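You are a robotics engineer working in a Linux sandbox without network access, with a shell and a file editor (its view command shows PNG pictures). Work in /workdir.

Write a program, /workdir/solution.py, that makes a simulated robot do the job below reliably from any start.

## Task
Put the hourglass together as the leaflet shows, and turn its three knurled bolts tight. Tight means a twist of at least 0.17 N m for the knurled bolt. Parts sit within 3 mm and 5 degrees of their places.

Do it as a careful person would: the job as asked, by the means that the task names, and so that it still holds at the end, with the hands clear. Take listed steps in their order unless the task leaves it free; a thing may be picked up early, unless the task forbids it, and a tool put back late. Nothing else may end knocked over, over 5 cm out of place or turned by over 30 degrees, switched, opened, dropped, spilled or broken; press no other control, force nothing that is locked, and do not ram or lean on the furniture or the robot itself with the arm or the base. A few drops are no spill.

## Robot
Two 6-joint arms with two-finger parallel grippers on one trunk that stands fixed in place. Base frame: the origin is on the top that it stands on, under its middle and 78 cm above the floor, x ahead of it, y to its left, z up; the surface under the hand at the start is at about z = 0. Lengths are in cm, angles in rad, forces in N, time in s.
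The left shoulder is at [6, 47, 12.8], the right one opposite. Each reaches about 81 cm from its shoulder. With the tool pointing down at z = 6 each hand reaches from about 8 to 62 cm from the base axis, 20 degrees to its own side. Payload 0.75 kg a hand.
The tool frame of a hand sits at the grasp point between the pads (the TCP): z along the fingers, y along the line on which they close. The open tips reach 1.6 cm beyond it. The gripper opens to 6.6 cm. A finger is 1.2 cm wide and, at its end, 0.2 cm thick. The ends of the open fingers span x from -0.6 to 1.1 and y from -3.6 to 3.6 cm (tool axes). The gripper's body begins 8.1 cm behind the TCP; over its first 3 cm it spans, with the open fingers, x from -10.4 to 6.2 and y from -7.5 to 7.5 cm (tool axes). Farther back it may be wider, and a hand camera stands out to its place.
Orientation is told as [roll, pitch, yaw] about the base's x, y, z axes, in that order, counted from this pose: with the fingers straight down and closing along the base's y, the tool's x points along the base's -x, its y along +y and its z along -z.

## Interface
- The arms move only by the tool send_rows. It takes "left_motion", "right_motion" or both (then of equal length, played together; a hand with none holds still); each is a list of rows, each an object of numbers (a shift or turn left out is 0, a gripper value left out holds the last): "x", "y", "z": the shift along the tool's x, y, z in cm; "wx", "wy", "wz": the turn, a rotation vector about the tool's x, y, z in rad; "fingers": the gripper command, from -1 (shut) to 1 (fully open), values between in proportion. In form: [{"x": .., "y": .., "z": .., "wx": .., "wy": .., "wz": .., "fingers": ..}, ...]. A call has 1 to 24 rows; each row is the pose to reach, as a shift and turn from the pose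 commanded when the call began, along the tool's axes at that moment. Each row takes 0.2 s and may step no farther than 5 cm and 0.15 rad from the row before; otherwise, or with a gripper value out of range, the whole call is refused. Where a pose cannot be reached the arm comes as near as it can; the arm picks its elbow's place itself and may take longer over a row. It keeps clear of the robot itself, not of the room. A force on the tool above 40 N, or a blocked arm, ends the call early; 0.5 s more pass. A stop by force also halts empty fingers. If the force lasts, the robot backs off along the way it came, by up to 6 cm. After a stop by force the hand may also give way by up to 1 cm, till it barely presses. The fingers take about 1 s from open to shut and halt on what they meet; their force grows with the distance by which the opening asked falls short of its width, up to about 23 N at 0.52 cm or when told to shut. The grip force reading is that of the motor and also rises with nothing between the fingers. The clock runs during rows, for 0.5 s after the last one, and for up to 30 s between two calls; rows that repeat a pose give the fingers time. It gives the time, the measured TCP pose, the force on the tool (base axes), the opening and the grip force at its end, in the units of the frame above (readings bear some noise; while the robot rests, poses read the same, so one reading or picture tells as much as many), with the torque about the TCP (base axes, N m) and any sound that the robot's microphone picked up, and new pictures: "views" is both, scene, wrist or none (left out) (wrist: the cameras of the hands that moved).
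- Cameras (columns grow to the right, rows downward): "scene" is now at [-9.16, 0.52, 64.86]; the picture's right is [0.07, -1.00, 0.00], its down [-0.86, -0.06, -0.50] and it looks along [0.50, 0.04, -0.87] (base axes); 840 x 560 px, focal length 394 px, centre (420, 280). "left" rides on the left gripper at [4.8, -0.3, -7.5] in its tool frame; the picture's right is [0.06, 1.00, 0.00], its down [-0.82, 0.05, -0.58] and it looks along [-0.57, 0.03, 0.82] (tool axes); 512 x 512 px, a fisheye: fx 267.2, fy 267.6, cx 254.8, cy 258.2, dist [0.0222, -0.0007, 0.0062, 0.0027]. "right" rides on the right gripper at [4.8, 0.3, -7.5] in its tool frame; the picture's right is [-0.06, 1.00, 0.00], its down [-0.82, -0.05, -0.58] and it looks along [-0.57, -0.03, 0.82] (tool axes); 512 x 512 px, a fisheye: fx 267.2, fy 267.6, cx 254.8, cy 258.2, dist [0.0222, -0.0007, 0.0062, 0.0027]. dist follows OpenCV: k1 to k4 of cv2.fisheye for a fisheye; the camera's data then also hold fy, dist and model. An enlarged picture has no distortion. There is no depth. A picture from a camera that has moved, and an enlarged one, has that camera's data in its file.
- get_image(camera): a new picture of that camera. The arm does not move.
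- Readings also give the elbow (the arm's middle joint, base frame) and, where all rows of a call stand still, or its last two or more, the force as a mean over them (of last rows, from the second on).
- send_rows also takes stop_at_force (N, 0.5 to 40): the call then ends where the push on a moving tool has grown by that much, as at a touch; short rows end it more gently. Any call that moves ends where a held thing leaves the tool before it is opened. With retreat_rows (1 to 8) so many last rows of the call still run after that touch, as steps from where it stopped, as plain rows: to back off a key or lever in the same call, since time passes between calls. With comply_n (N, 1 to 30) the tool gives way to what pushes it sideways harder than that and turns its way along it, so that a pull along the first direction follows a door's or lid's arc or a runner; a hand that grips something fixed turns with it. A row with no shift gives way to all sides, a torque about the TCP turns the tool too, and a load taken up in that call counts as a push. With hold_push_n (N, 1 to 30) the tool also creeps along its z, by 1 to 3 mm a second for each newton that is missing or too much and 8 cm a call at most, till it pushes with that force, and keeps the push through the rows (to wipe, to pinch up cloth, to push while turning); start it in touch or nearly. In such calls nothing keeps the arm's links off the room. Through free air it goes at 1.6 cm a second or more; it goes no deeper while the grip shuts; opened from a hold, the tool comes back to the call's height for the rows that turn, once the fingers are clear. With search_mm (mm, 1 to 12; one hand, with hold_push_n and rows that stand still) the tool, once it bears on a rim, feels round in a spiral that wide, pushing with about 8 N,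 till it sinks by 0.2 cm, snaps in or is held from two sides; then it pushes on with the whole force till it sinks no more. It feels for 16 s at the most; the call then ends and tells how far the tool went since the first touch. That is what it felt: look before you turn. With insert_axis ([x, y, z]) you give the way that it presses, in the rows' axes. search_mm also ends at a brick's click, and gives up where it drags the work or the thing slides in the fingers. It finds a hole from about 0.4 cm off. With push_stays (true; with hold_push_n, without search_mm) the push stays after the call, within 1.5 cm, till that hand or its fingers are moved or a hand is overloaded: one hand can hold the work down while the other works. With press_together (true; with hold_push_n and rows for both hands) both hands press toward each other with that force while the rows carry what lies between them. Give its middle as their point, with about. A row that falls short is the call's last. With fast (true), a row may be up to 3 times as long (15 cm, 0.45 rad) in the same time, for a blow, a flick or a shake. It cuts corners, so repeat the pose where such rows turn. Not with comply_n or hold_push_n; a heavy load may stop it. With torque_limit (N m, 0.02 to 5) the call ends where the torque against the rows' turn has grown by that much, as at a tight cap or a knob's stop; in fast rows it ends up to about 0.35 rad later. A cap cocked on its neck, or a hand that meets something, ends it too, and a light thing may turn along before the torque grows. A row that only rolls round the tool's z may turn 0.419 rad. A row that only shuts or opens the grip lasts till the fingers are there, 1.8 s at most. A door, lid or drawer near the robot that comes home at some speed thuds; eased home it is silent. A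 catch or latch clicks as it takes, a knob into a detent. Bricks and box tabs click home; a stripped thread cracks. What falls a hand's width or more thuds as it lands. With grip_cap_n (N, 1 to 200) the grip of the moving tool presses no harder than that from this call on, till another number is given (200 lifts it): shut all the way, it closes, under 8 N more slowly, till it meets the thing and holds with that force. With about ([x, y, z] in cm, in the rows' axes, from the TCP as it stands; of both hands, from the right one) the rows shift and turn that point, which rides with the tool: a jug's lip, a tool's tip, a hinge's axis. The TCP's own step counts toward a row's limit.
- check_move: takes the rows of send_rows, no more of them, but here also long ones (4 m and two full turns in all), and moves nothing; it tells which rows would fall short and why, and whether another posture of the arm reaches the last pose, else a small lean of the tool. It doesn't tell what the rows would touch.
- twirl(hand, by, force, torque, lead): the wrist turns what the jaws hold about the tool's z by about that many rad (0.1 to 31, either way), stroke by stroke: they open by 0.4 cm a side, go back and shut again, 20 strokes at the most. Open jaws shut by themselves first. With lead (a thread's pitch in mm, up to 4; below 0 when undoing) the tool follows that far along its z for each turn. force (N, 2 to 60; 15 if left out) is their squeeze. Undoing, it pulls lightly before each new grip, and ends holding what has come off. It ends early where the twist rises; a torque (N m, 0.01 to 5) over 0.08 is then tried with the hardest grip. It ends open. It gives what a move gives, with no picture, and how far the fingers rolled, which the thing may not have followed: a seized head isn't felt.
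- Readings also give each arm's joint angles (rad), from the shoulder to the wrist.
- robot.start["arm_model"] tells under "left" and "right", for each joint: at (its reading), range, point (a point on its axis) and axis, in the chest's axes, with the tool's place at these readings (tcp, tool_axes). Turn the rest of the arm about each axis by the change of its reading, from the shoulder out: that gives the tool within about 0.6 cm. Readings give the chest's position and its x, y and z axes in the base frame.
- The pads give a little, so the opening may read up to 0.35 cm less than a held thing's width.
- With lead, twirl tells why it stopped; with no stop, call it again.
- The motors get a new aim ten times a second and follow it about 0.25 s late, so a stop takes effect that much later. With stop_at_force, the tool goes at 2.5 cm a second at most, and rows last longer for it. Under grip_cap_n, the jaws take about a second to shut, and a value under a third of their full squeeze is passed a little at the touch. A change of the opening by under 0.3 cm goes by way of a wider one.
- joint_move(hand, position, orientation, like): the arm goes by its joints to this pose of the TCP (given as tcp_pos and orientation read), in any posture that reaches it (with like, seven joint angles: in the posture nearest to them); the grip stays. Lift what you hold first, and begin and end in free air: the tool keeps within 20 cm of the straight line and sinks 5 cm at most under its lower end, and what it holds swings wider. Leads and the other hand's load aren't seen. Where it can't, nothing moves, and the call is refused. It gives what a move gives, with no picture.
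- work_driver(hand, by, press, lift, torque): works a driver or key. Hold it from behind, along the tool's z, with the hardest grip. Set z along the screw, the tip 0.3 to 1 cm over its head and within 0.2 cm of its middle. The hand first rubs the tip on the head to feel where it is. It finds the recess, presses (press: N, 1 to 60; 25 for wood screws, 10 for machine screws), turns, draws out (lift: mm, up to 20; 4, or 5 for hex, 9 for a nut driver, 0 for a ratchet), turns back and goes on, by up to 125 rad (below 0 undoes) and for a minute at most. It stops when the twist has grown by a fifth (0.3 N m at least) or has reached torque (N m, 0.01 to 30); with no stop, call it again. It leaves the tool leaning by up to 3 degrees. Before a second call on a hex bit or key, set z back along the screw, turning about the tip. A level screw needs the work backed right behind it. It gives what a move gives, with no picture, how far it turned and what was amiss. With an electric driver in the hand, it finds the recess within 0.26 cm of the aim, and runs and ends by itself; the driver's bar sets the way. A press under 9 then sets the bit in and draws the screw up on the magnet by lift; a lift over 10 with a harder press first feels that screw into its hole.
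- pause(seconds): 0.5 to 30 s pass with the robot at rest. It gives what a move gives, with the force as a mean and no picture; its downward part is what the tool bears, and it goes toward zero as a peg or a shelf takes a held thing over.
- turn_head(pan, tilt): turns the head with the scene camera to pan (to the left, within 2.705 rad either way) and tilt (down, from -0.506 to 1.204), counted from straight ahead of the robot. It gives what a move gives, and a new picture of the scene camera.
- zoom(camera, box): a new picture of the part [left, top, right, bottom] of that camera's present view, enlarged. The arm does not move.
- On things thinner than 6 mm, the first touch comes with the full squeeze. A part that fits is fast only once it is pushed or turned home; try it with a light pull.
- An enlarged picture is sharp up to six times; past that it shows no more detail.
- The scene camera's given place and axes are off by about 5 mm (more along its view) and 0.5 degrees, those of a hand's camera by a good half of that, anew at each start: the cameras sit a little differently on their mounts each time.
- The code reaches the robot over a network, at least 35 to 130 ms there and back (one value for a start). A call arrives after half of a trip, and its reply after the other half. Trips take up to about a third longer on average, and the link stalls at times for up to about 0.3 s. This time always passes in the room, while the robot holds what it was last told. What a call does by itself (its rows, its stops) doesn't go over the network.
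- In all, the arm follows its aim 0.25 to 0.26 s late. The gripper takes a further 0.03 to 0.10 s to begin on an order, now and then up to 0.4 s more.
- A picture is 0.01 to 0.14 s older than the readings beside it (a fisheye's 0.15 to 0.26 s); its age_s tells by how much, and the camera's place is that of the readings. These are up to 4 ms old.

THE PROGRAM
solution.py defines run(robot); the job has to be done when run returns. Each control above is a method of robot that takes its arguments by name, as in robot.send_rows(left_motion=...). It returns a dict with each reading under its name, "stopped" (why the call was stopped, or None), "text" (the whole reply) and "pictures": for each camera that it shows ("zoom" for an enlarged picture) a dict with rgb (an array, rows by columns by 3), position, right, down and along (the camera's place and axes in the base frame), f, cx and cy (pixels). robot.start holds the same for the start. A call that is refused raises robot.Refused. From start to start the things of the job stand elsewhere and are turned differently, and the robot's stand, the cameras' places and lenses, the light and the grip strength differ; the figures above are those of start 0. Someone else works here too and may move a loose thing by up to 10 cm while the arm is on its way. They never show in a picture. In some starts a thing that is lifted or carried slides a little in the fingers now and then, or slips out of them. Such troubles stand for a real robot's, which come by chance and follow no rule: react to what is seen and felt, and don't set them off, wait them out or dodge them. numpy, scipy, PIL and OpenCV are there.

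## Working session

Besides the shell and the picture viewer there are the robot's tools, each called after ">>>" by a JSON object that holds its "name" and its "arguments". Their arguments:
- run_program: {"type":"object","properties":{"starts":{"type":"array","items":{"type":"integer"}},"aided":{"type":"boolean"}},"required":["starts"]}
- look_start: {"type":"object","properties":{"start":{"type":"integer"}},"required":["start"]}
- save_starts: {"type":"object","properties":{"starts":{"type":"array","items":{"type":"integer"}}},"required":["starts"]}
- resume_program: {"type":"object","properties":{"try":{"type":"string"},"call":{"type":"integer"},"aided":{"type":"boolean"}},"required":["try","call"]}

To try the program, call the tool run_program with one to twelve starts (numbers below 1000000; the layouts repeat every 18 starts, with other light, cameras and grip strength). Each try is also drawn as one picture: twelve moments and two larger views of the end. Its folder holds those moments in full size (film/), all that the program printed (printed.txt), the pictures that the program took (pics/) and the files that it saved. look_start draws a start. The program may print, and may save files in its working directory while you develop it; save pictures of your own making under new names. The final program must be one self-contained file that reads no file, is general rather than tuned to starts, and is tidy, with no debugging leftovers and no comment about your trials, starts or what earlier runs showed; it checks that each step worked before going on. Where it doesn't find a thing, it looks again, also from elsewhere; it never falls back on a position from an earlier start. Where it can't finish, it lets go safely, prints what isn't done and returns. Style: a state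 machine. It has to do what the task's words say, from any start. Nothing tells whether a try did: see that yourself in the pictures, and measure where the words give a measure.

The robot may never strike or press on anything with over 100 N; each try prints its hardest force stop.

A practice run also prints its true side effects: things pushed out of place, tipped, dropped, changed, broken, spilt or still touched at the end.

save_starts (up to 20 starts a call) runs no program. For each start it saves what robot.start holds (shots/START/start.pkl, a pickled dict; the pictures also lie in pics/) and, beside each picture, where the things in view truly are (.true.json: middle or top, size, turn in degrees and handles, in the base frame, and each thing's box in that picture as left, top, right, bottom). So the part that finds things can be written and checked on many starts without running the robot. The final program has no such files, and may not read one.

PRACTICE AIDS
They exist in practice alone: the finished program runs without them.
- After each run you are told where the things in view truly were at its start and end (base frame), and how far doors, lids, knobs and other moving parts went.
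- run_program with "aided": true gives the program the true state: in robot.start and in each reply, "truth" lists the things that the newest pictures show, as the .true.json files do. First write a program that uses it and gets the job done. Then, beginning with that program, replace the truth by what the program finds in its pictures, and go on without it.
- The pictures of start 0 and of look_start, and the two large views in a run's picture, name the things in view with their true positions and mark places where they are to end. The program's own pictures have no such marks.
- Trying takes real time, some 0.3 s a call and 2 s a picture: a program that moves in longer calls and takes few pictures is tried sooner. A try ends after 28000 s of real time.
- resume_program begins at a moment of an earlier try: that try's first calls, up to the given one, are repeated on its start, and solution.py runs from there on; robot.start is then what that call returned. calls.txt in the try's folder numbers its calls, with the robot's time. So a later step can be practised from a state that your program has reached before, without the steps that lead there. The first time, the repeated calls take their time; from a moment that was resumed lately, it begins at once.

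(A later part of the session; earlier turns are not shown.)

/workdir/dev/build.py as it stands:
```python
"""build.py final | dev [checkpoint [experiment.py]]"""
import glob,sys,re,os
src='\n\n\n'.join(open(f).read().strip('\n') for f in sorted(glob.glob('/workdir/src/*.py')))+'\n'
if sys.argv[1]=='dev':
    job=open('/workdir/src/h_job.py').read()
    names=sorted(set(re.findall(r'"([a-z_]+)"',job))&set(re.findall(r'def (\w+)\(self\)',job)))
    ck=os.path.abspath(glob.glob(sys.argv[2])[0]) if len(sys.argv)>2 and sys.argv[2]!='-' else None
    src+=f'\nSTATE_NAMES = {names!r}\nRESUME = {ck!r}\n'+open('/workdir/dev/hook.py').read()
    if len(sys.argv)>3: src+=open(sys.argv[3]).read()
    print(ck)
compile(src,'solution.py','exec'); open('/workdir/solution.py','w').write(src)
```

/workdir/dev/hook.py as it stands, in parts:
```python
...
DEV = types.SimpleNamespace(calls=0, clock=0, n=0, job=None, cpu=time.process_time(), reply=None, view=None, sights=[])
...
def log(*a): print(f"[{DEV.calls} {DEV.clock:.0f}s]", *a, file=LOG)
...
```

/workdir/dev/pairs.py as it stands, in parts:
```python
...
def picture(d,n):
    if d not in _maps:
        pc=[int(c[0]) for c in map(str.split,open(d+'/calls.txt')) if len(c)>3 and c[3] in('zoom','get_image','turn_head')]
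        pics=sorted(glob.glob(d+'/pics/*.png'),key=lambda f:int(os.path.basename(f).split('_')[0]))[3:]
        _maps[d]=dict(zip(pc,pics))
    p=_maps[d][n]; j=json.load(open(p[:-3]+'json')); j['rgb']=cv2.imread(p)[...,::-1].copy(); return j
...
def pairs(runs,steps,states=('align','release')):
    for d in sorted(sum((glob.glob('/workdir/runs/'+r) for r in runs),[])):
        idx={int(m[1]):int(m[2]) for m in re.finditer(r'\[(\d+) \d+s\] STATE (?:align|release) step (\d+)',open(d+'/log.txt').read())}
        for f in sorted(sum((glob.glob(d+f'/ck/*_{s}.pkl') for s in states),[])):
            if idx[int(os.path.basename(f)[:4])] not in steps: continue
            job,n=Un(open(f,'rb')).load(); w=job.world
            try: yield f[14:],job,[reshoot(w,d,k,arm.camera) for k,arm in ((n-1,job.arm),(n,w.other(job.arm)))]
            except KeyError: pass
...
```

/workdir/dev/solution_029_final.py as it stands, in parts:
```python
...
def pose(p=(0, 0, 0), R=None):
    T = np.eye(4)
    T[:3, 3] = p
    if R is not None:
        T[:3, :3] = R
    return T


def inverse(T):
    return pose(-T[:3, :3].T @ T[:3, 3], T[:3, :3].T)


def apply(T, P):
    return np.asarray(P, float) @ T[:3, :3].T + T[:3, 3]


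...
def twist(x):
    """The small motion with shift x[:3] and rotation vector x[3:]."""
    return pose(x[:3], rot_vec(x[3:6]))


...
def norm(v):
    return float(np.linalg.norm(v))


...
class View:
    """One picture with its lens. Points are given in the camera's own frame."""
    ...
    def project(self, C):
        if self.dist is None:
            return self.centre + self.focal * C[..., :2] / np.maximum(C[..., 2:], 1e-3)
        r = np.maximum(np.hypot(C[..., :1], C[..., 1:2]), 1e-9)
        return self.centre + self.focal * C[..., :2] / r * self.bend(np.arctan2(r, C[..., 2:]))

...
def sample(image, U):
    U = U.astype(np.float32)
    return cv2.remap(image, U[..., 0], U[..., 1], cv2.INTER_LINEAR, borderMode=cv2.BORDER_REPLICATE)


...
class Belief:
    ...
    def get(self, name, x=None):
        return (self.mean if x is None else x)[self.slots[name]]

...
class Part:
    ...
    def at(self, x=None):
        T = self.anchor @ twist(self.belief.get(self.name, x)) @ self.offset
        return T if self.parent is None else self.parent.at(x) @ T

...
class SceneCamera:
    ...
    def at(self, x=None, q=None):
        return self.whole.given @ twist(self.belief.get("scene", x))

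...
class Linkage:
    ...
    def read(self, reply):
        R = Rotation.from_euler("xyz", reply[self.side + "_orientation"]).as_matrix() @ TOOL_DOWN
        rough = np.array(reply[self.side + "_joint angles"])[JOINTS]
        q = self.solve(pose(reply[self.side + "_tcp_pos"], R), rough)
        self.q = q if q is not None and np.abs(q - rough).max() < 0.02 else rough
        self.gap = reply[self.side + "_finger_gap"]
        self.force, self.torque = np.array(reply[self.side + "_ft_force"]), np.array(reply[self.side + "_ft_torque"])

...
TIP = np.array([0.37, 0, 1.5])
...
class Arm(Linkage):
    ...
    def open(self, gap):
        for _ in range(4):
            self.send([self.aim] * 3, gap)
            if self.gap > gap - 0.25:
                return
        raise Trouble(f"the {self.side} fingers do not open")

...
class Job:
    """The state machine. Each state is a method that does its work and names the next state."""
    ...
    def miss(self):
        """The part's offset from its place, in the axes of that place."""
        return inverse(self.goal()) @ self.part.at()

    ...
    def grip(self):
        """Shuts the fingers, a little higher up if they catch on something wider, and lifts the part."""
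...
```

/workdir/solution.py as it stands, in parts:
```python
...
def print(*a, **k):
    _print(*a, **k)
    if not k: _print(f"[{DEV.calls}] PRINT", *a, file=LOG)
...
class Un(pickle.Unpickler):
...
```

View /tmp/b.png

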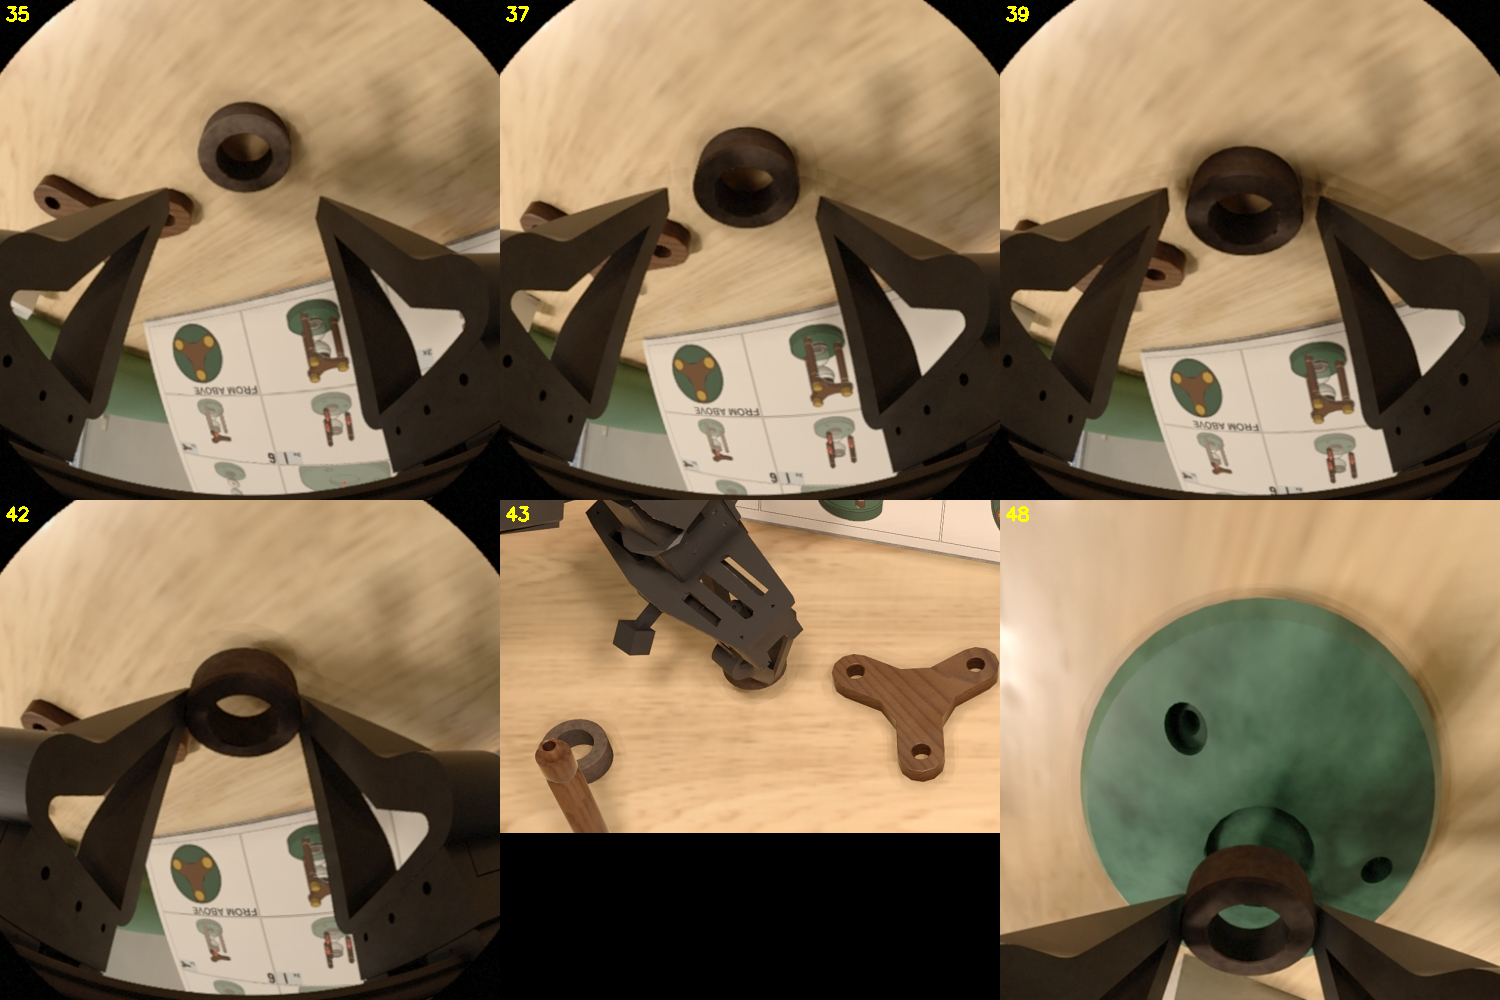

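```bash
cd /workdir; python3 dev/build.py final; cmp solution.py dev/solution_029_final.py; cat dev/replay.py | head -70; cat > dev/t_tips.py <<'E'
exec(open('/workdir/dev/pairs.py').read())
out=[]; ims=[]
for d in sorted(glob.glob('/workdir/runs/02[346]_*')):
    f=sorted(glob.glob(d+'/ck/*_survey.pkl'))[0]; job,n=Un(open(f,'rb')).load(); w=job.world
    last=Un(open(sorted(glob.glob(d+'/ck/*_release.pkl'))[-1],'rb')).load()[0].world
    for arm,a2 in zip(w.arms,last.arms):
        shots=[s for s in job.shots if s.camera is arm.camera]
        out.append(dict(run=d[14:],side=arm.side,gap=arm.gap,rgb=[s.view.rgb for s in shots],mount=arm.camera.mount,off=w.belief.get(arm.side+' camera').copy(),off2=last.belief.get(arm.side+' camera').copy(),
            sig=np.sqrt(np.diag(w.belief.cov)[w.belief.slots[arm.side+' camera']]),focal=shots[0].view.focal,centre=shots[0].view.centre,dist=shots[0].view.dist))
        print(d[14:],arm.side,len(shots),arm.gap,out[-1]['off'][:3].round(2),out[-1]['off2'][:3].round(2),out[-1]['sig'][:3].round(2))
pickle.dump(out,open('/tmp/tips.pkl','wb'))
E
OMP_NUM_THREADS=1 python3 dev/t_tips.py | head -40
```

```text
"""passive replay of the watches between each align checkpoint and the release"""
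exec(open('/workdir/dev/pairs.py').read())
def watches(d,n):
    """(call of the 2nd picture, state, old miss) after the align checkpoint n"""
    out=[]; st=None; on=False
    for l in open(d+'/log.txt'):
        m=re.match(r'\[(\d+) \d+s\] STATE (\w+)',l)
        if m:
            if int(m[1])==n and m[2]=='align': on=True
            elif on and m[2] in('release','recover','give_up'): return out,m[2]
            st=m[2]
        m=re.match(r'\[(\d+) \d+s\]   MISS \[(.*?)\] lean \[(.*?)\]',l)
        if m and on: out.append((int(m[1]),st,np.array(m[2].split()+m[3].split(),float)))
    return out,None
def set_arm(arm,j):
    T=View(j).given@inverse(arm.camera.mount); q=arm.solve(T,arm.q); moved=np.abs(q-arm.q).max()
    if moved>6e-4:
        arm.q=q; arm.belief.renew(arm.side+' play',PLAY,0.9*math.exp(-moved/0.3)*0.9)
def replay(f,each=None,upto=99):
    d=os.path.dirname(os.path.dirname(f)); job,n=Un(open(f,'rb')).load(); w=job.world; ws,end=watches(d,n); rows=[]
    for k,st,old in ws[:upto]:
        js={}
        for kk,arm in ((k-1,job.arm),(k,w.other(job.arm))): js[arm.side]=picture(d,kk); set_arm(arm,js[arm.side])
        class L:
            def call(s,name,camera,**kw): return {'pictures':{'zoom':js[camera]}}
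        w.link=L(); before=inverse(job.arm.at())@job.part.at(); DEV.k=k
        ok=job.watch(close=st in('centre','enter','peck'),push={'enter':.05,'peck':.05,'insert':.05,'feed':.2}.get(st,0))
        m=job.miss(); R=job.goal()[:3,:3]; D=inverse(before)@inverse(job.arm.at())@job.part.at()
        rows.append((k,st,old,np.r_[R@m[:3,3],(R@m[:3,2])[:2]],norm(D[:3,3]),lean(D),ok))
        if each: each(job,rows[-1])
    return job,rows,end
def aligns(runs,steps):
    for d in sorted(sum((glob.glob('/workdir/runs/'+r) for r in runs),[])):
        for m in re.finditer(r'\[(\d+) \d+s\] STATE align step (\d+)',open(d+'/log.txt').read()):
            if int(m[2]) in steps: yield d+'/ck/%04d_align.pkl'%int(m[1])
023_start1 left 5 6.6 [-0.06  0.3  -0.25] [-0.13  0.16  0.07] [0.14 0.17 0.19]
023_start1 right 5 6.59 [-0.06  0.1   0.06] [-0.04  0.    0.03] [0.14 0.17 0.18]
023_start10 left 5 6.59 [ 0.1  -0.11 -0.9 ] [ 0.08 -0.23 -0.49] [0.14 0.17 0.18]
023_start10 right 6 6.58 [-0.02 -0.13 -0.31] [-0.16 -0.18  0.07] [0.14 0.16 0.16]
023_start12 left 5 6.62 [-0.13  0.2  -0.78] [-0.31 -0.04 -0.32] [0.15 0.17 0.19]
023_start12 right 5 6.59 [ 0.04  0.13 -0.12] [0.04 0.05 0.18] [0.14 0.17 0.18]
023_start13 left 5 6.6 [-0.01  0.03  0.14] [-0.05 -0.17  0.52] [0.14 0.16 0.19]
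023_start13 right 6 6.59 [-0.32 -0.01 -0.47] [-0.27 -0.21 -0.32] [0.14 0.16 0.15]
023_start3 left 5 6.62 [ 0.05  0.08 -0.52] [ 0.01  0.17 -0.49] [0.14 0.17 0.19]
023_start3 right 6 6.6 [ 0.21  0.19 -0.65] [ 0.25  0.31 -0.45] [0.14 0.16 0.15]
023_start4 left 5 6.6 [ 0.15  0.14 -0.82] [ 0.11  0.17 -0.38] [0.14 0.17 0.19]
023_start4 right 5 6.6 [-0.3  -0.05 -0.62] [-0.38 -0.13 -0.67] [0.14 0.17 0.18]
023_start6 left 5 6.61 [ 0.28  0.02 -0.62] [ 0.27 -0.14 -0.35] [0.14 0.17 0.18]
023_start6 right 6 6.6 [-0.09  0.18 -0.94] [-0.03  0.   -0.56] [0.14 0.16 0.15]
023_start8 left 5 6.62 [ 0.25  0.25 -0.44] [ 0.13  0.04 -0.29] [0.14 0.17 0.19]
023_start8 right 5 6.61 [-0.08  0.13 -0.54] [-0.16  0.09 -0.43] [0.14 0.17 0.18]
023_start9 left 5 6.59 [-0.15  0.35 -0.09] [-0.2   0.28  0.09] [0.14 0.17 0.19]
023_start9 right 6 6.64 [-0.28 -0.02  0.09] [-0.36 -0.15  0.34] [0.14 0.16 0.15]
024_start18 left 5 6.59 [-0.12 -0.17 -0.33] [-0.2  -0.38 -0.11] [0.14 0.16 0.18]
024_start18 right 6 6.59 [0.22 0.37 0.11] [0.16 0.38 0.36] [0.14 0.16 0.15]
024_start20 left 5 6.63 [-0.1  -0.16 -0.05] [-0.2  -0.3  -0.03] [0.14 0.16 0.18]
024_start20 right 6 6.61 [-0.21  0.16 -0.17] [-0.17  0.17  0.26] [0.14 0.16 0.15]
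024_start22 left 5 6.59 [0.24 0.03 0.14] [ 0.1  -0.21  0.55] [0.14 0.17 0.19]
024_start22 right 5 6.62 [-0.16  0.08 -0.14] [-0.26 -0.1   0.07] [0.14 0.17 0.19]
024_start23 left 5 6.58 [ 0.24  0.17 -0.01] [0.3  0.09 0.41] [0.14 0.17 0.18]
024_start23 right 5 6.59 [-0.07  0.09 -0.02] [-0.04  0.09 -0.2 ] [0.15 0.18 0.19]
024_start25 left 5 6.63 [ 0.04  0.36 -0.02] [-0.05  0.3   0.09] [0.14 0.17 0.18]
024_start25 right 6 6.61 [-0.15  0.07 -0.33] [-0.24 -0.14 -0.02] [0.14 0.16 0.15]
024_start28 left 5 6.63 [-0.08  0.14 -0.93] [-0.15  0.06 -0.59] [0.14 0.17 0.19]
024_start28 right 6 6.59 [-0.08  0.05 -0.7 ] [-0.07  0.04 -0.5 ] [0.14 0.16 0.16]
024_start29 left 5 6.62 [ 0.09  0.07 -0.72] [ 0.05 -0.01 -0.4 ] [0.14 0.17 0.18]
024_start29 right 6 6.6 [-0.03  0.11 -0.17] [ 0.01 -0.1   0.16] [0.14 0.16 0.16]
024_start31 left 5 6.6 [-0.1   0.07 -0.48] [-0.21 -0.06 -0.1 ] [0.14 0.16 0.19]
024_start31 right 6 6.61 [-0.13  0.1  -0.1 ] [-0.22  0.14  0.01] [0.14 0.16 0.15]
024_start32 left 5 6.59 [ 0.09  0.27 -0.58] [ 0.1   0.29 -0.14] [0.14 0.17 0.19]
024_start32 right 6 6.59 [ 0.05  0.12 -0.43] [-0.04  0.09 -0.18] [0.14 0.16 0.15]
024_start33 left 5 6.62 [-0.33  0.08 -0.16] [-0.39  0.19 -0.26] [0.14 0.17 0.18]
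024_start33 right 5 6.6 [-0.22  0.07 -0.31] [-0.31 -0.07  0.17] [0.15 0.17 0.19]
024_start34 left 5 6.61 [0.14 0.22 0.15] [0.01 0.21 0.08] [0.14 0.16 0.19]
024_start34 right 6 6.63 [-0.23 -0.1   0.27] [-0.43 -0.45  0.51] [0.14 0.16 0.15]
```

```bash
cd /workdir; cat > /tmp/t.py <<'E'
import pickle,cv2,numpy as np
D=pickle.load(open('/tmp/tips.pkl','rb')); ims=[]
for d in D[:40:2][:8]+D[1:40:2][:8]:
    m=np.max(d['rgb'],0)[150:260,120:400]; ims.append(cv2.resize(m,None,fx=1.33,fy=1.33*1.5))
cv2.imwrite('/tmp/a.png',np.vstack([np.hstack(ims[i:i+4]) for i in range(0,16,4)])[...,::-1])
E
python3 /tmp/t.py
```

```text
(no output)
```

View /tmp/a.png

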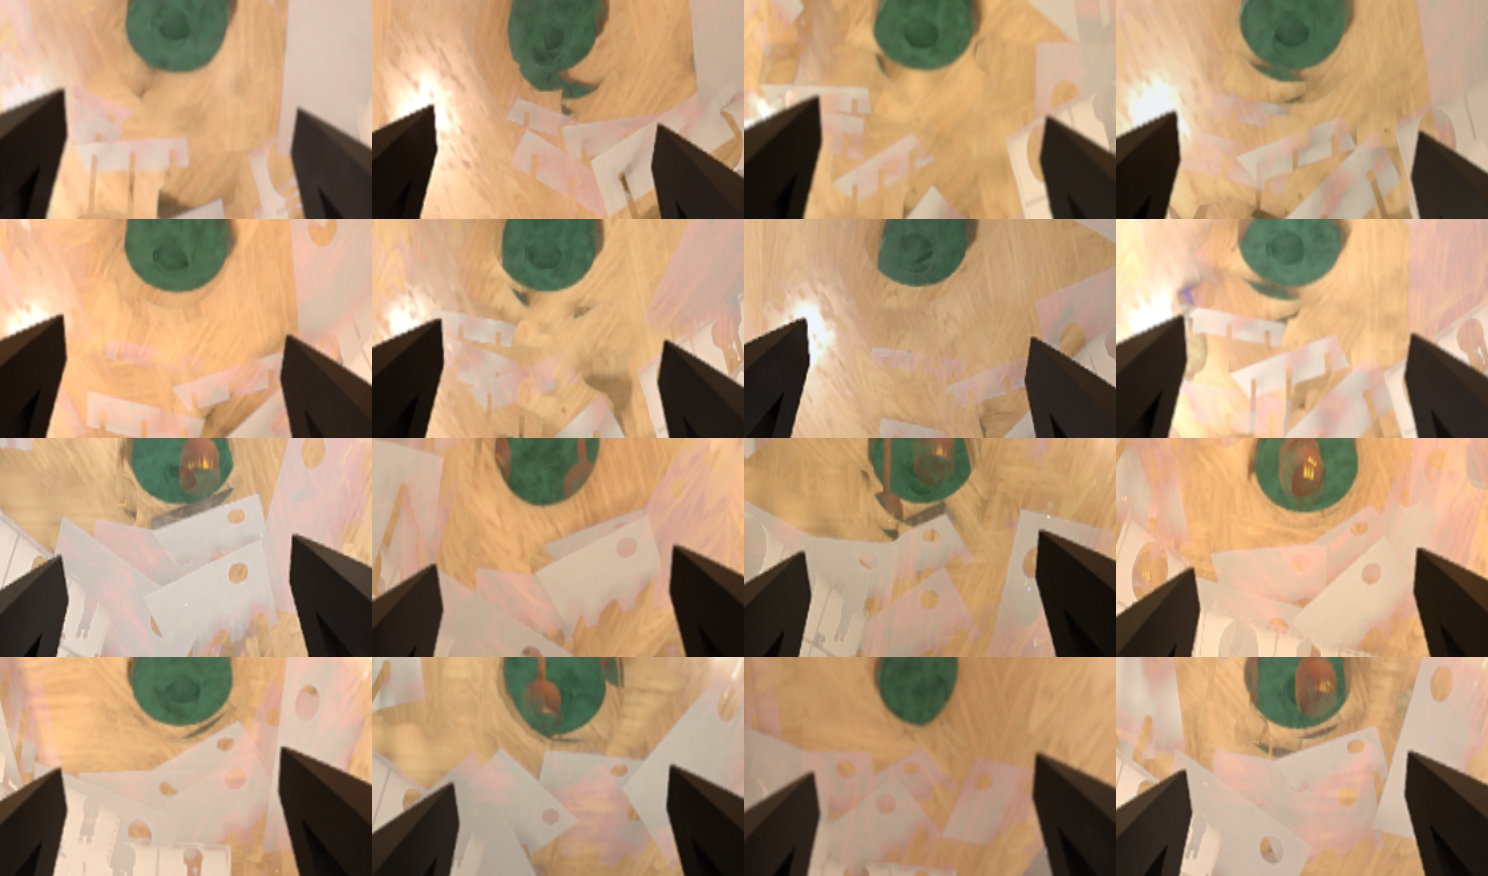

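```bash
cd /workdir; cat > dev/t_tips2.py <<'E'
exec(open('/workdir/dev/pairs.py').read())
from scipy.optimize import least_squares
D=pickle.load(open('/tmp/tips.pkl','rb'))
def view_of(d):
    v=View.__new__(View); v.focal,v.centre,v.dist=d['focal'],d['centre'],d['dist']; return v
def tips(rgbs,U):
    bright=cv2.GaussianBlur(np.max(rgbs,0).astype(np.float32).max(-1),(0,0),0.6); out=[]
    for side,u in zip((-1,1),U):
        g=u+np.stack(np.meshgrid(*[np.arange(-30,30,.25)]*2),-1); b=sample(bright,g)
        dark=b<np.mean(np.percentile(b,(5,60))); n,lab,st,_=cv2.connectedComponentsWithStats(dark.astype(np.uint8))
        P=g[lab==1+st[1:,4].argmax()]; out.append(P[(P@(side,1)).argmin()])
    return np.array(out)
def pts(p,gap=6.6): return np.array([(p[0],s*(gap/2+p[1]),p[2]) for s in(-1,1)])
for d in D:
    d['v']=view_of(d); d['U']=tips(d['rgb'],d['v'].project(apply(inverse(d['mount']),pts((.9,0,1.5)))))
for key in ('none','off','off2'):
    def res(p): return np.array([d['v'].project(apply(inverse(d['mount']@twist(d.get(key,np.zeros(6)))),pts(p)))-d['U'] for d in D]).reshape(len(D),4)
    p=least_squares(lambda p:res([p[0],0,p[1]]).ravel(),[.9,1.5]).x; r=res([p[0],0,p[1]]); print(key,p,'rms px',r.std(0),'mean',r.mean(0))
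    if key=='none': P0=[p[0],0,p[1]]
E=[]
for d in D:
    x=least_squares(lambda x:(d['v'].project(apply(inverse(d['mount']@pose(x)),pts(P0)))-d['U']).ravel(),[0,0,0.]); E.append(np.r_[x.x,d['off'][:3],d['off2'][:3],norm(x.fun)])
E=np.array(E); print('tips sd',E[:,:3].std(0),'tour-tips',(E[:,3:6]-E[:,:3]).mean(0),(E[:,3:6]-E[:,:3]).std(0),'late-tips',(E[:,6:9]-E[:,:3]).mean(0),(E[:,6:9]-E[:,:3]).std(0),'resid',E[:,9].mean(),E[:,9].max())
print(np.percentile(E[:,3:6]-E[:,:3],[0,5,50,95,100],axis=0))
for d in sorted(glob.glob('/workdir/runs/029_*')):
    row=[]
    for side in('left','right'):
        js=[picture(d,n) for n in range(6,33) if (picture(d,4) is not None and n in _maps[d]) and _maps[d][n].endswith(side+'.png')][:5]
        v=View(js[0]); m=[x for x in D if x['side']==side][0]['mount']; U=tips([j['rgb'] for j in js],v.project(apply(inverse(m),pts((.9,0,1.5)))))
        row.append(least_squares(lambda x:(v.project(apply(inverse(m@pose(x)),pts(P0)))-U).ravel(),[0,0,0.]).x.round(2))
    print(d[14:],*row)
print(np.std([d['mount'][:3,3] for d in D if d['side']=='left'],0),np.std([d['focal'] for d in D],0))
E
OMP_NUM_THREADS=1 python3 dev/t_tips2.py
```

```text
none [0.867 1.543] rms px [6.469 4.848 5.581 4.807] mean [-1.134 -0.021 -1.427  0.092]
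off [0.938 1.245] rms px [2.234 1.991 2.444 1.929] mean [-0.64  -0.052 -0.649  0.107]
off2 [0.894 1.481] rms px [1.219 1.229 1.061 1.371] mean [ 0.272 -0.102  0.205  0.114]
tips sd [0.215 0.182 0.337] tour-tips [ 0.028  0.095 -0.291] [0.075 0.088 0.207] late-tips [-0.008  0.002 -0.075] [0.052 0.069 0.085] resid 0.4156226723956924 1.116725311724211
[[-0.153 -0.084 -0.717]
 [-0.092 -0.038 -0.619]
 [ 0.03   0.082 -0.291]
 [ 0.119  0.254  0.011]
 [ 0.263  0.324  0.131]]
029_start100 [0.13 0.3  0.25] [-0.25  0.05  0.44]
029_start101 [ 0.03  0.22 -0.04] [ 0.04  0.03 -0.15]
029_start102 [-0.4   0.33 -0.09] [-0.17  0.03  0.09]
029_start103 [-0.03 -0.4  -0.09] [ 0.16  0.05 -0.14]
029_start104 [0.09 0.08 0.12] [ 0.01  0.19 -0.2 ]
029_start105 [-0.05 -0.15  0.44] [ 0.08 -0.24  0.42]
029_start106 [ 0.13 -0.15  0.16] [ 0.04 -0.36  0.29]
029_start107 [0.01 0.38 0.45] [ 0.11  0.06 -0.04]
029_start108 [0.01 0.01 0.18] [-0.13  0.15 -0.31]
029_start109 [-0.19 -0.15 -0.38] [ 0.23 -0.12  0.17]
029_start110 [ 0.06 -0.09  0.03] [0.1  0.05 0.25]
029_start111 [-0.05 -0.14  0.01] [-0.25 -0.14  0.32]
[0.112 0.111 0.015] [0. 0.]
```

```bash
cd /workdir; cat > dev/x_short.py <<'E'

_peck0 = Job.peck
def peck0(self):
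    return None if self.pecks >= 2 else _peck0(self)
Job.peck = peck0
Job.accept = lambda self: None
_carry0 = Job.carry
def carry0(self):
    r = _carry0(self); log("  HOLD tip in part", apply(inverse(self.part.at()) @ self.arm.at(), TIP).round(2), "camera", self.world.belief.get(self.arm.side + " camera")[:3].round(2)); return r
Job.carry = carry0
E
python3 dev/build.py dev - dev/x_short.py
```

```text
None
```

>>> {"name": "resume_program", "arguments": {"try": "029_start100", "call": 0, "aided": true}}

```text
refused: call: 1 to 2762 in that try
```

>>> {"name": "save_starts", "arguments": {"starts": [100]}}

```text
shots/100: start.pkl, pics/000_scene.true.json, pics/000_right.true.json, pics/000_left.true.json
```

```bash
cd /workdir; cat >> dev/x_short.py <<'E'
def run(robot):
    DEV.robot = robot
    class Proxy:
        start = pickle.load(open("/workdir/shots/100/start.pkl", "rb"))
        def __getattr__(s, n): return getattr(robot, n)
    DEV.robot = p = Proxy(); job = Job(p)
    for arm in job.world.arms: arm.read(robot.start)
    job.run()
E
python3 dev/build.py dev - dev/x_short.py; ls shots/100
```

```text
None
pics
start.pkl
```

>>> {"name": "resume_program", "arguments": {"try": "029_start100", "call": 1, "aided": true}}

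```text
start 100: the program ran to its end; ended at 126 s after 74 calls; force stops 0; side effects: none; picture: runs/031_start100/film.png
truly, at the start (base frame, cm): hourglass base middle [24.1, -2.9, 1.3], turned 174.0 degrees; dark cork ring middle [38.9, 25.2, 0.9], turned -149.0 degrees; dark cork ring middle [45.2, 14.2, 0.9], turned 1.0 degrees; sand glass middle [16.4, 34.1, 5.6], turned -100.0 degrees; walnut pillar middle [16.9, 20.5, 8.2], turned -87.0 degrees; walnut pillar middle [22.9, 20.7, 8.2], turned -87.0 degrees; walnut pillar middle [28.9, 21.0, 8.2], turned -87.0 degrees; three-armed top plate middle [44.0, 2.6, 0.6], turned -146.0 degrees; knurled bolt middle [25.9, -15.6, 8.5], turned -95.0 degrees; knurled bolt middle [31.9, -16.0, 8.5], turned -95.0 degrees; knurled bolt middle [37.8, -16.5, 8.5], turned -95.0 degrees; bolt block middle [31.7, -15.9, 2.0], turned -95.0 degrees; peg board middle [23.1, 16.8, 2.0], turned -87.0 degrees; leaflet middle [67.8, 6.7, 13.3], turned -104.0 degrees; rolled green yoga mat middle [52.5, -33.8, 6.1], its own corners [[83.0, -30.7, 5.6], [22.0, -30.7, 5.5], [22.0, -45.2, 6.1], [83.0, -45.2, 6.2]], 11% lying open
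truly, at the end (base frame, cm): hourglass base middle [24.1, -2.9, 1.3], turned 174.0 degrees; dark cork ring middle [38.9, 25.2, 0.9], turned -149.0 degrees; dark cork ring middle [24.1, -2.9, 2.6], turned -20.0 degrees; sand glass middle [16.4, 34.1, 5.6], turned -100.0 degrees; walnut pillar middle [16.9, 20.5, 8.2], turned -87.0 degrees; walnut pillar middle [22.9, 20.7, 8.2], turned -87.0 degrees; walnut pillar middle [28.9, 21.0, 8.2], turned -87.0 degrees; three-armed top plate middle [44.0, 2.6, 0.6], turned -146.0 degrees; knurled bolt middle [25.9, -15.6, 8.5], turned -95.0 degrees; knurled bolt middle [31.9, -16.0, 8.5], turned -95.0 degrees; knurled bolt middle [37.8, -16.5, 8.5], turned -95.0 degrees; bolt block middle [31.7, -15.9, 2.0], turned -95.0 degrees; peg board middle [23.1, 16.8, 2.0], turned -87.0 degrees; rolled green yoga mat middle [52.5, -33.8, 6.1], its own corners [[83.0, -30.7, 5.6], [22.0, -30.7, 5.5], [22.0, -45.2, 6.1], [83.0, -45.2, 6.2]], 11% lying open; leaflet middle [67.8, 6.7, 13.3], turned -104.0 degrees
```

```bash
cd /workdir; python3 dev/build.py final; sed -n '/STATE choose/,$p' runs/031_start100/log.txt | cut -c1-190 | head -75
```

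```text
[32 68s] STATE choose step 0 cpu 8  
[33 68s]   grasp left cork ring 1 tool z [ 0.21 -0.21 -0.96] q [ 0.7   0.49  1.61 -0.    0.73 -0.16]
[33 68s] STATE approach step 0 cpu 9 left cork ring 1
[34 80s]   NEWPOS leaflet [67.8  6.7 13.3] yaw -104.0 tilt 0
[34 80s]   move l n=18 tip [45.43 14.47  4.35] err [ 0.08 -0.14  0.14] dq [ 0. -0. -3.  4. -2.  1.] F [-0.4  0.6  0.6] gap 5.81 0.1
[35 80s]   see l cork ring 1: True n 112 sup 0.90 sur 1.9 dbt 2.8 sw 0.0 off [-0.12  0.06  0.11] [-0.002  0.    -0.001] 
[36 83s]   move l n=3 tip [45.25 14.57  2.43] err [-0.04 -0.04  0.  ] dq [ 0. -0. -0.  3.  0. -5.] F [-0.6  0.1  0. ] gap 5.81 0.1
[37 83s]   see l cork ring 1: True n 111 sup 0.84 sur 1.2 dbt 1.6 sw 0.0 off [0.   0.05 0.05] [-0.001 -0.001 -0.   ] 
[38 84s]   move l n=2 tip [45.24 14.67  0.89] err [-0.04  0.05 -0.14] dq [-1.  0.  5.  2. -6.  2.] F [ 0.5 -1.5  0. ] gap 5.81 0.0
[39 84s]   see l cork ring 1: True n 108 sup 0.91 sur 1.0 dbt 1.7 sw 0.0 off [0.02 0.01 0.06] [-0.001 -0.002 -0.   ] 
[39 84s] STATE grip step 0 cpu 9 left cork ring 1
[40 86s]   shut l -> 4.09 f 33.1 shift [ 0.02  0.07 -0.03]
[41 88s]   move l n=3 tip [45.25 14.74  2.59] err [ 0.01 -0.01 -0.04] dq [ 0.  2. -2. -0.  2.  3.] F [-0.2 -0.1 -1.8] gap 4.09 32.8
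[41 88s] STATE carry step 0 cpu 9 left cork ring 1
[43 88s]   see l cork ring 1: True n 81 sup 0.94 sur 1.3 dbt 3.4 sw 0.0 off [0.07 0.13 0.05] [-0.006 -0.007 -0.   ] 
[43 88s]   see s cork ring 1: hidden
[45 93s]   move l n=15 tip [24.17 -2.66  5.46] err [ 0.   -0.06  0.16] dq [ 1. -1. -3. -3.  3. -1.] F [-0.5  0.6  0.9] gap 4.09 33.2
[47 102s]   move r n=34 tip [ 12.41 -12.5    8.41] err [-0.08  0.07 -0.14] dq [-1.  3. -7. 13. -6. -3.] F [-0.8  1.   0.8] gap 6.6 0.0
[49 102s]   see l base 1: True n 174 sup 0.84 sur 1.8 dbt 4.7 sw 0.0 off [ 0.14 -0.03 -0.03] [0.001 0.001 0.004] 
[49 102s]   see r base 1: True n 262 sup 0.93 sur 1.2 dbt 6.0 sw 0.0 off [ 0.06 -0.08 -0.02] [0.003 0.002 0.001] 
[49 102s]   see l cork ring 1: True n 82 sup 0.95 sur 0.6 dbt 1.1 sw 0.0 off [-0.    0.01  0.02] [ 0.001 -0.001 -0.   ] 
[49 102s]   see r cork ring 1: True n 50 sup 1.00 sur 0.8 dbt 1.6 sw 0.0 off [ 0.01  0.   -0.02] [ 0.004  0.001 -0.   ] 
[49 102s]   MISS [-0.175 -0.126  2.913] lean [-0.008 -0.003]  True
[49 102s]   HOLD tip in part [-0.09  0.    0.75] camera [0.17 0.2  0.1 ]
[49 102s] STATE align step 0 cpu 10 left cork ring 1
[50 104s]   move l n=3 tip [24.23 -2.58  4.26] err [-0.05  0.01 -0.08] dq [ 1.  0.  3. -1. -3.  3.] F [-0.7  0.6  0.2] gap 4.09 32.7
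[52 104s]   see l base 1: True n 192 sup 0.85 sur 1.4 dbt 2.3 sw 0.0 off [ 0.   -0.01 -0.01] [0.003 0.001 0.002] 
[52 104s]   see r base 1: True n 220 sup 0.93 sur 1.0 dbt 1.9 sw 0.0 off [ 0.02 -0.01  0.05] [ 0.001 -0.001  0.001] 
[52 104s]   see l cork ring 1: True n 83 sup 0.83 sur 0.3 dbt 0.9 sw 0.0 off [0.   0.   0.01] [ 0.    -0.001 -0.   ] 
[52 104s]   see r cork ring 1: True n 50 sup 1.00 sur 0.7 dbt 1.2 sw 0.0 off [ 0.01 -0.01 -0.02] [ 0.002  0.001 -0.   ] 
[52 104s]   MISS [-0.039  0.014  1.716] lean [-0.003  0.   ]  True
[52 104s] STATE centre step 0 cpu 10 left cork ring 1
[53 106s]   inch l want [ 0.04 -0.01 -0.4 ] got [ 0.14  0.04 -0.  ] daim [ 0. 12.  0. -4. -4.  0.] dq [-1.  0. -1. -5.  0. -1.] F 1.0 off 0.121 h 1.01
[54 107s]   inch l want [-0.11 -0.05 -0.4 ] got [ 0.02 -0.07 -0.34] daim [ 0.  8.  0.  7. -4. -2.] dq [-1.  7.  1.  2. -8. -2.] F 1.4 off 0.126 h 0.67
[55 109s]   inch l want [-0.12  0.02 -0.4 ] got [-0.24  0.15 -0.73] daim [ 0.  8.  0.  5. -2. -2.] dq [-1. 10.  7. 13. -6. -8.] F -0.8 off 0.179 h -0.05
[56 110s]   inch l want [ 0.12 -0.13  0.25] got [ 0.07 -0.03  0.04] daim [  0. -33.   0.  -5.  -4.   0.] dq [ 0.  1. -4. -4.  2.  1.] F -1.6 off 0.112 h -0.02
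[57 112s]   inch l want [ 0.05 -0.1   0.22] got [ 0.05 -0.08  0.05] daim [ 0. -4.  0. -1. -2.  0.] dq [-0. -1.  1. -0. -5.  0.] F -1.1 off 0.022 h 0.03
[59 112s]   see l base 1: True n 193 sup 0.83 sur 1.2 dbt 3.2 sw 0.0 off [ 0.04  0.   -0.01] [0.002 0.    0.002] 
[59 112s]   see r base 1: True n 200 sup 0.88 sur 0.6 dbt 3.3 sw 0.0 off [ 0.01 -0.04 -0.  ] [ 0. -0.  0.] 
[59 112s]   see l cork ring 1: True n 82 sup 0.78 sur 0.4 dbt 0.8 sw 0.0 off [ 0.   -0.01  0.01] [-0.001 -0.001 -0.   ] (l0.78 r0.69 | l0.79 r0.78 | r0.78 l0.78)
[59 112s]   see r cork ring 1: True n 48 sup 0.69 sur 0.4 dbt 1.2 sw 0.0 off [ 0.01 -0.   -0.01] [-0.001  0.001 -0.   ] 
[59 112s]   MISS [-0.034 -0.01   0.74 ] lean [ 0.002 -0.002]  True
[59 112s] STATE enter step 0 cpu 10 left cork ring 1
[60 114s]   inch l want [ 0.03  0.01 -0.25] got [ 0.11 -0.09  0.09] daim [ 0. 33.  0. -2. -2.  0.] dq [-1. -0. -2. -2. -3. -1.] F -0.2 off 0.126 h 0.13
[61 115s]   inch l want [-0.07  0.1  -0.25] got [-0.06  0.06 -0.06] daim [0. 4. 0. 4. 6. 0.] dq [-0.  0.  1.  3.  2. -2.] F 0.1 off 0.048 h 0.07
[62 116s]   inch l want [-0.01  0.05 -0.25] got [-0.03  0.13 -0.26] daim [ 0.  5.  0.  0. -2.  0.] dq [-0.  4.  1.  0.  2. -1.] F 1.1 off 0.081 h -0.19
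[63 118s]   inch l want [ 0.02 -0.08 -0.25] got [ 0.01 -0.11 -0.27] daim [ 0.  5.  0.  0. -5.  0.] dq [ 0.  7. -2.  2. -5.  1.] F 3.6 off 0.031 h -0.46
[65 118s]   see l base 1: True n 186 sup 0.83 sur 1.0 dbt 3.1 sw 0.0 off [ 0.01 -0.01  0.01] [0.001 0.001 0.002] 
[65 118s]   see r base 1: True n 195 sup 0.90 sur 0.4 dbt 3.1 sw 0.0 off [-0.01  0.01 -0.01] [0.001 0.001 0.001] 
[65 118s]   see l cork ring 1: True n 58 sup 0.75 sur 0.3 dbt 0.8 sw 0.0 off [-0.    0.01 -0.  ] [ 0.    -0.001 -0.   ] 
[65 118s]   see r cork ring 1: hidden
[65 118s]   MISS [-0.019 -0.023  0.229] lean [ 0.005 -0.006]  True
[65 118s] STATE insert step 0 cpu 11 left cork ring 1
[66 120s]   move l n=2 tip [24.34 -2.68  2.78] err [ 0.04 -0.06  0.22] dq [ 1. -2. -3. -5.  3.  6.] F [ 0.9 -0.2  2.7] gap 4.09 33.1
[67 121s]   inch l want [ 0.   0.  -0.2] got [ 0.   -0.   -0.01] daim [ 0. 28.  0.  0. -2.  0.] dq [ 1. -0.  1. -4. -2.  2.] F 8.2 off 0.077 h -0.49
[69 121s]   see l base 1: True n 184 sup 0.83 sur 0.7 dbt 2.7 sw 0.0 off [ 0.02 -0.   -0.01] [ 0.001 -0.     0.   ] 
[69 121s]   see r base 1: True n 191 sup 0.91 sur 0.3 dbt 2.4 sw 0.0 off [ 0.01 -0.02  0.  ] [ 0.  0. -0.] 
[69 121s]   see l cork ring 1: True n 60 sup 0.77 sur 0.2 dbt 0.8 sw 0.0 off [0. 0. 0.] [ 0.    -0.001 -0.   ] 
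[69 121s]   see r cork ring 1: hidden
[69 121s]   MISS [ 0.037 -0.064  0.218] lean [-0.008  0.001]  True
[69 121s] STATE release step 0 cpu 11 left cork ring 1
[71 124s]   NEWPOS dark cork ring [24.1 -2.9  2.6] yaw -20.0 tilt 0
[71 124s]   open l -> 5.41 f 0.0 shift [0.01 0.   0.02]
[72 126s]   move l n=5 tip [24.33 -2.75  6.18] err [-0.03 -0.06 -0.03] dq [ 1.  2. -3.  1.  2. -4.] F [-0.6  0.9 -1.9] gap 5.41 0.0
[74 126s]   see l base 1: True n 217 sup 0.89 sur 1.1 dbt 3.0 sw 0.0 off [ 0.06  0.03 -0.01] [ 0.002 -0.001 -0.001] 
[74 126s]   see r base 1: True n 202 sup 0.90 sur 0.3 dbt 2.4 sw 0.0 off [-0.01  0.02 -0.  ] [0.    0.    0.001] 
[74 126s]   see l cork ring 1: True n 87 sup 0.83 sur 0.6 dbt 2.4 sw 0.0 off [ 0.01 -0.01  0.02] [-0.006 -0.007  0.   ] 
[74 126s]   see r cork ring 1: True n 59 sup 0.98 sur 1.4 dbt 1.8 sw 0.0 off [ 0.01 -0.02 -0.06] [ 0.004  0.002 -0.   ] 
[74 126s]   MISS [ 0.015 -0.031 -0.028] lean [-0.005  0.003]  True
```

```bash
cd /workdir; cat > /tmp/t.py <<'E'
exec(open('/workdir/dev/pairs.py').read())
R={}
for f in sorted(glob.glob('/workdir/runs/02[34]_*/ck/*_release.pkl')):
    job,n=Un(open(f,'rb')).load(); G=inverse(job.part.at())@job.arm.at()
    low=min(apply(G,(x,y*job.arm.gap/2,1.6))[2] for x in(-.2,1.1) for y in(-1,1))
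    want=job.part.kind.grip.point[2]+.5*math.sin(math.acos(-job.grasp[2,2]))
    R.setdefault(job.index,[]).append((apply(G,TIP)[2]-apply(job.grasp,TIP)[2],low,job.miss()[2,3],math.acos(-job.grasp[2,2])))
for k,v in sorted(R.items()):
    v=np.array(v); print(k,'tip-nominal',np.percentile(v[:,0],[0,10,50,90,100]).round(2),'lowest',np.percentile(v[:,1],[0,10,50,90,100]).round(2),'z at release',np.percentile(v[:,2],[0,50,90,100]).round(2),'pitch',np.percentile(v[:,3],[0,50,100]).round(2))
print(np.array(sorted(R[0],key=lambda r:r[1])).round(2).T)
E
OMP_NUM_THREADS=1 python3 /tmp/t.py
```

```text
0 tip-nominal [-0.13 -0.09 -0.04  0.04  0.14] lowest [0.54 0.61 0.67 0.77 0.9 ] z at release [-0.04 -0.    0.11  0.15] pitch [0.1 0.3 0.3]
1 tip-nominal [-0.12 -0.05  0.07  0.21  0.33] lowest [ 9.89  9.97 10.08 10.22 10.33] z at release [-0.08 -0.03 -0.01  0.23] pitch [0.3 0.3 0.3]
2 tip-nominal [-0.1  -0.06 -0.02  0.07  0.13] lowest [0.59 0.62 0.66 0.76 0.81] z at release [-0.02 -0.01  0.    0.03] pitch [0.3 0.3 0.3]
3 tip-nominal [-0.33 -0.22 -0.08  0.04  0.07] lowest [9.22 9.32 9.4  9.51 9.58] z at release [-0.4  -0.01  0.05  0.22] pitch [0.35 0.35 0.5 ]
4 tip-nominal [-3.86 -1.85 -0.1  -0.03  0.13] lowest [5.71 7.82 9.39 9.51 9.66] z at release [-0.02  0.02  0.03  0.03] pitch [0.35 0.35 0.5 ]
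5 tip-nominal [-0.23 -0.2  -0.02  0.22  0.55] lowest [ 9.31  9.35  9.5   9.72 10.04] z at release [-0.14 -0.02  0.    0.01] pitch [0.35 0.35 0.5 ]
6 tip-nominal [-0.16 -0.15 -0.04  0.05  0.08] lowest [-0.14 -0.11 -0.01  0.11  0.18] z at release [-0.06  0.07  0.11  0.12] pitch [0.1  0.25 0.3 ]
7 tip-nominal [-0.27 -0.17 -0.08  0.06  0.07] lowest [13.71 13.81 13.9  14.02 14.09] z at release [-0.11  0.46  0.76  0.88] pitch [0.55 0.65 0.65]
8 tip-nominal [-0.18 -0.16 -0.03  0.09  1.52] lowest [13.8  13.85 13.95 14.06 15.34] z at release [-0.15  0.48  0.7   0.79] pitch [0.55 0.65 0.65]
9 tip-nominal [-0.27 -0.17 -0.07  0.06  0.15] lowest [13.77 13.85 13.96 14.09 14.18] z at release [-0.16  0.55  0.68  0.71] pitch [0.4  0.55 0.65]
[[-0.13 -0.09 -0.04 -0.05 -0.05 -0.05 -0.04 -0.09 -0.09 -0.01 -0.01 -0.    0.04 -0.02 -0.07  0.03 -0.04 -0.02  0.1   0.02  0.14]
 [ 0.54  0.59  0.61  0.63  0.63  0.63  0.64  0.65  0.65  0.66  0.67  0.68  0.71  0.72  0.72  0.72  0.74  0.76  0.77  0.79  0.9 ]
 [ 0.03 -0.03  0.04 -0.02 -0.02  0.11 -0.03  0.07  0.    0.15  0.1  -0.02 -0.03 -0.04  0.    0.14  0.03 -0.04 -0.02 -0.   -0.03]
 [ 0.3   0.3   0.3   0.3   0.3   0.3   0.3   0.2   0.2   0.3   0.3   0.3   0.3   0.2   0.1   0.3   0.1   0.1   0.3   0.1   0.2 ]]
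```

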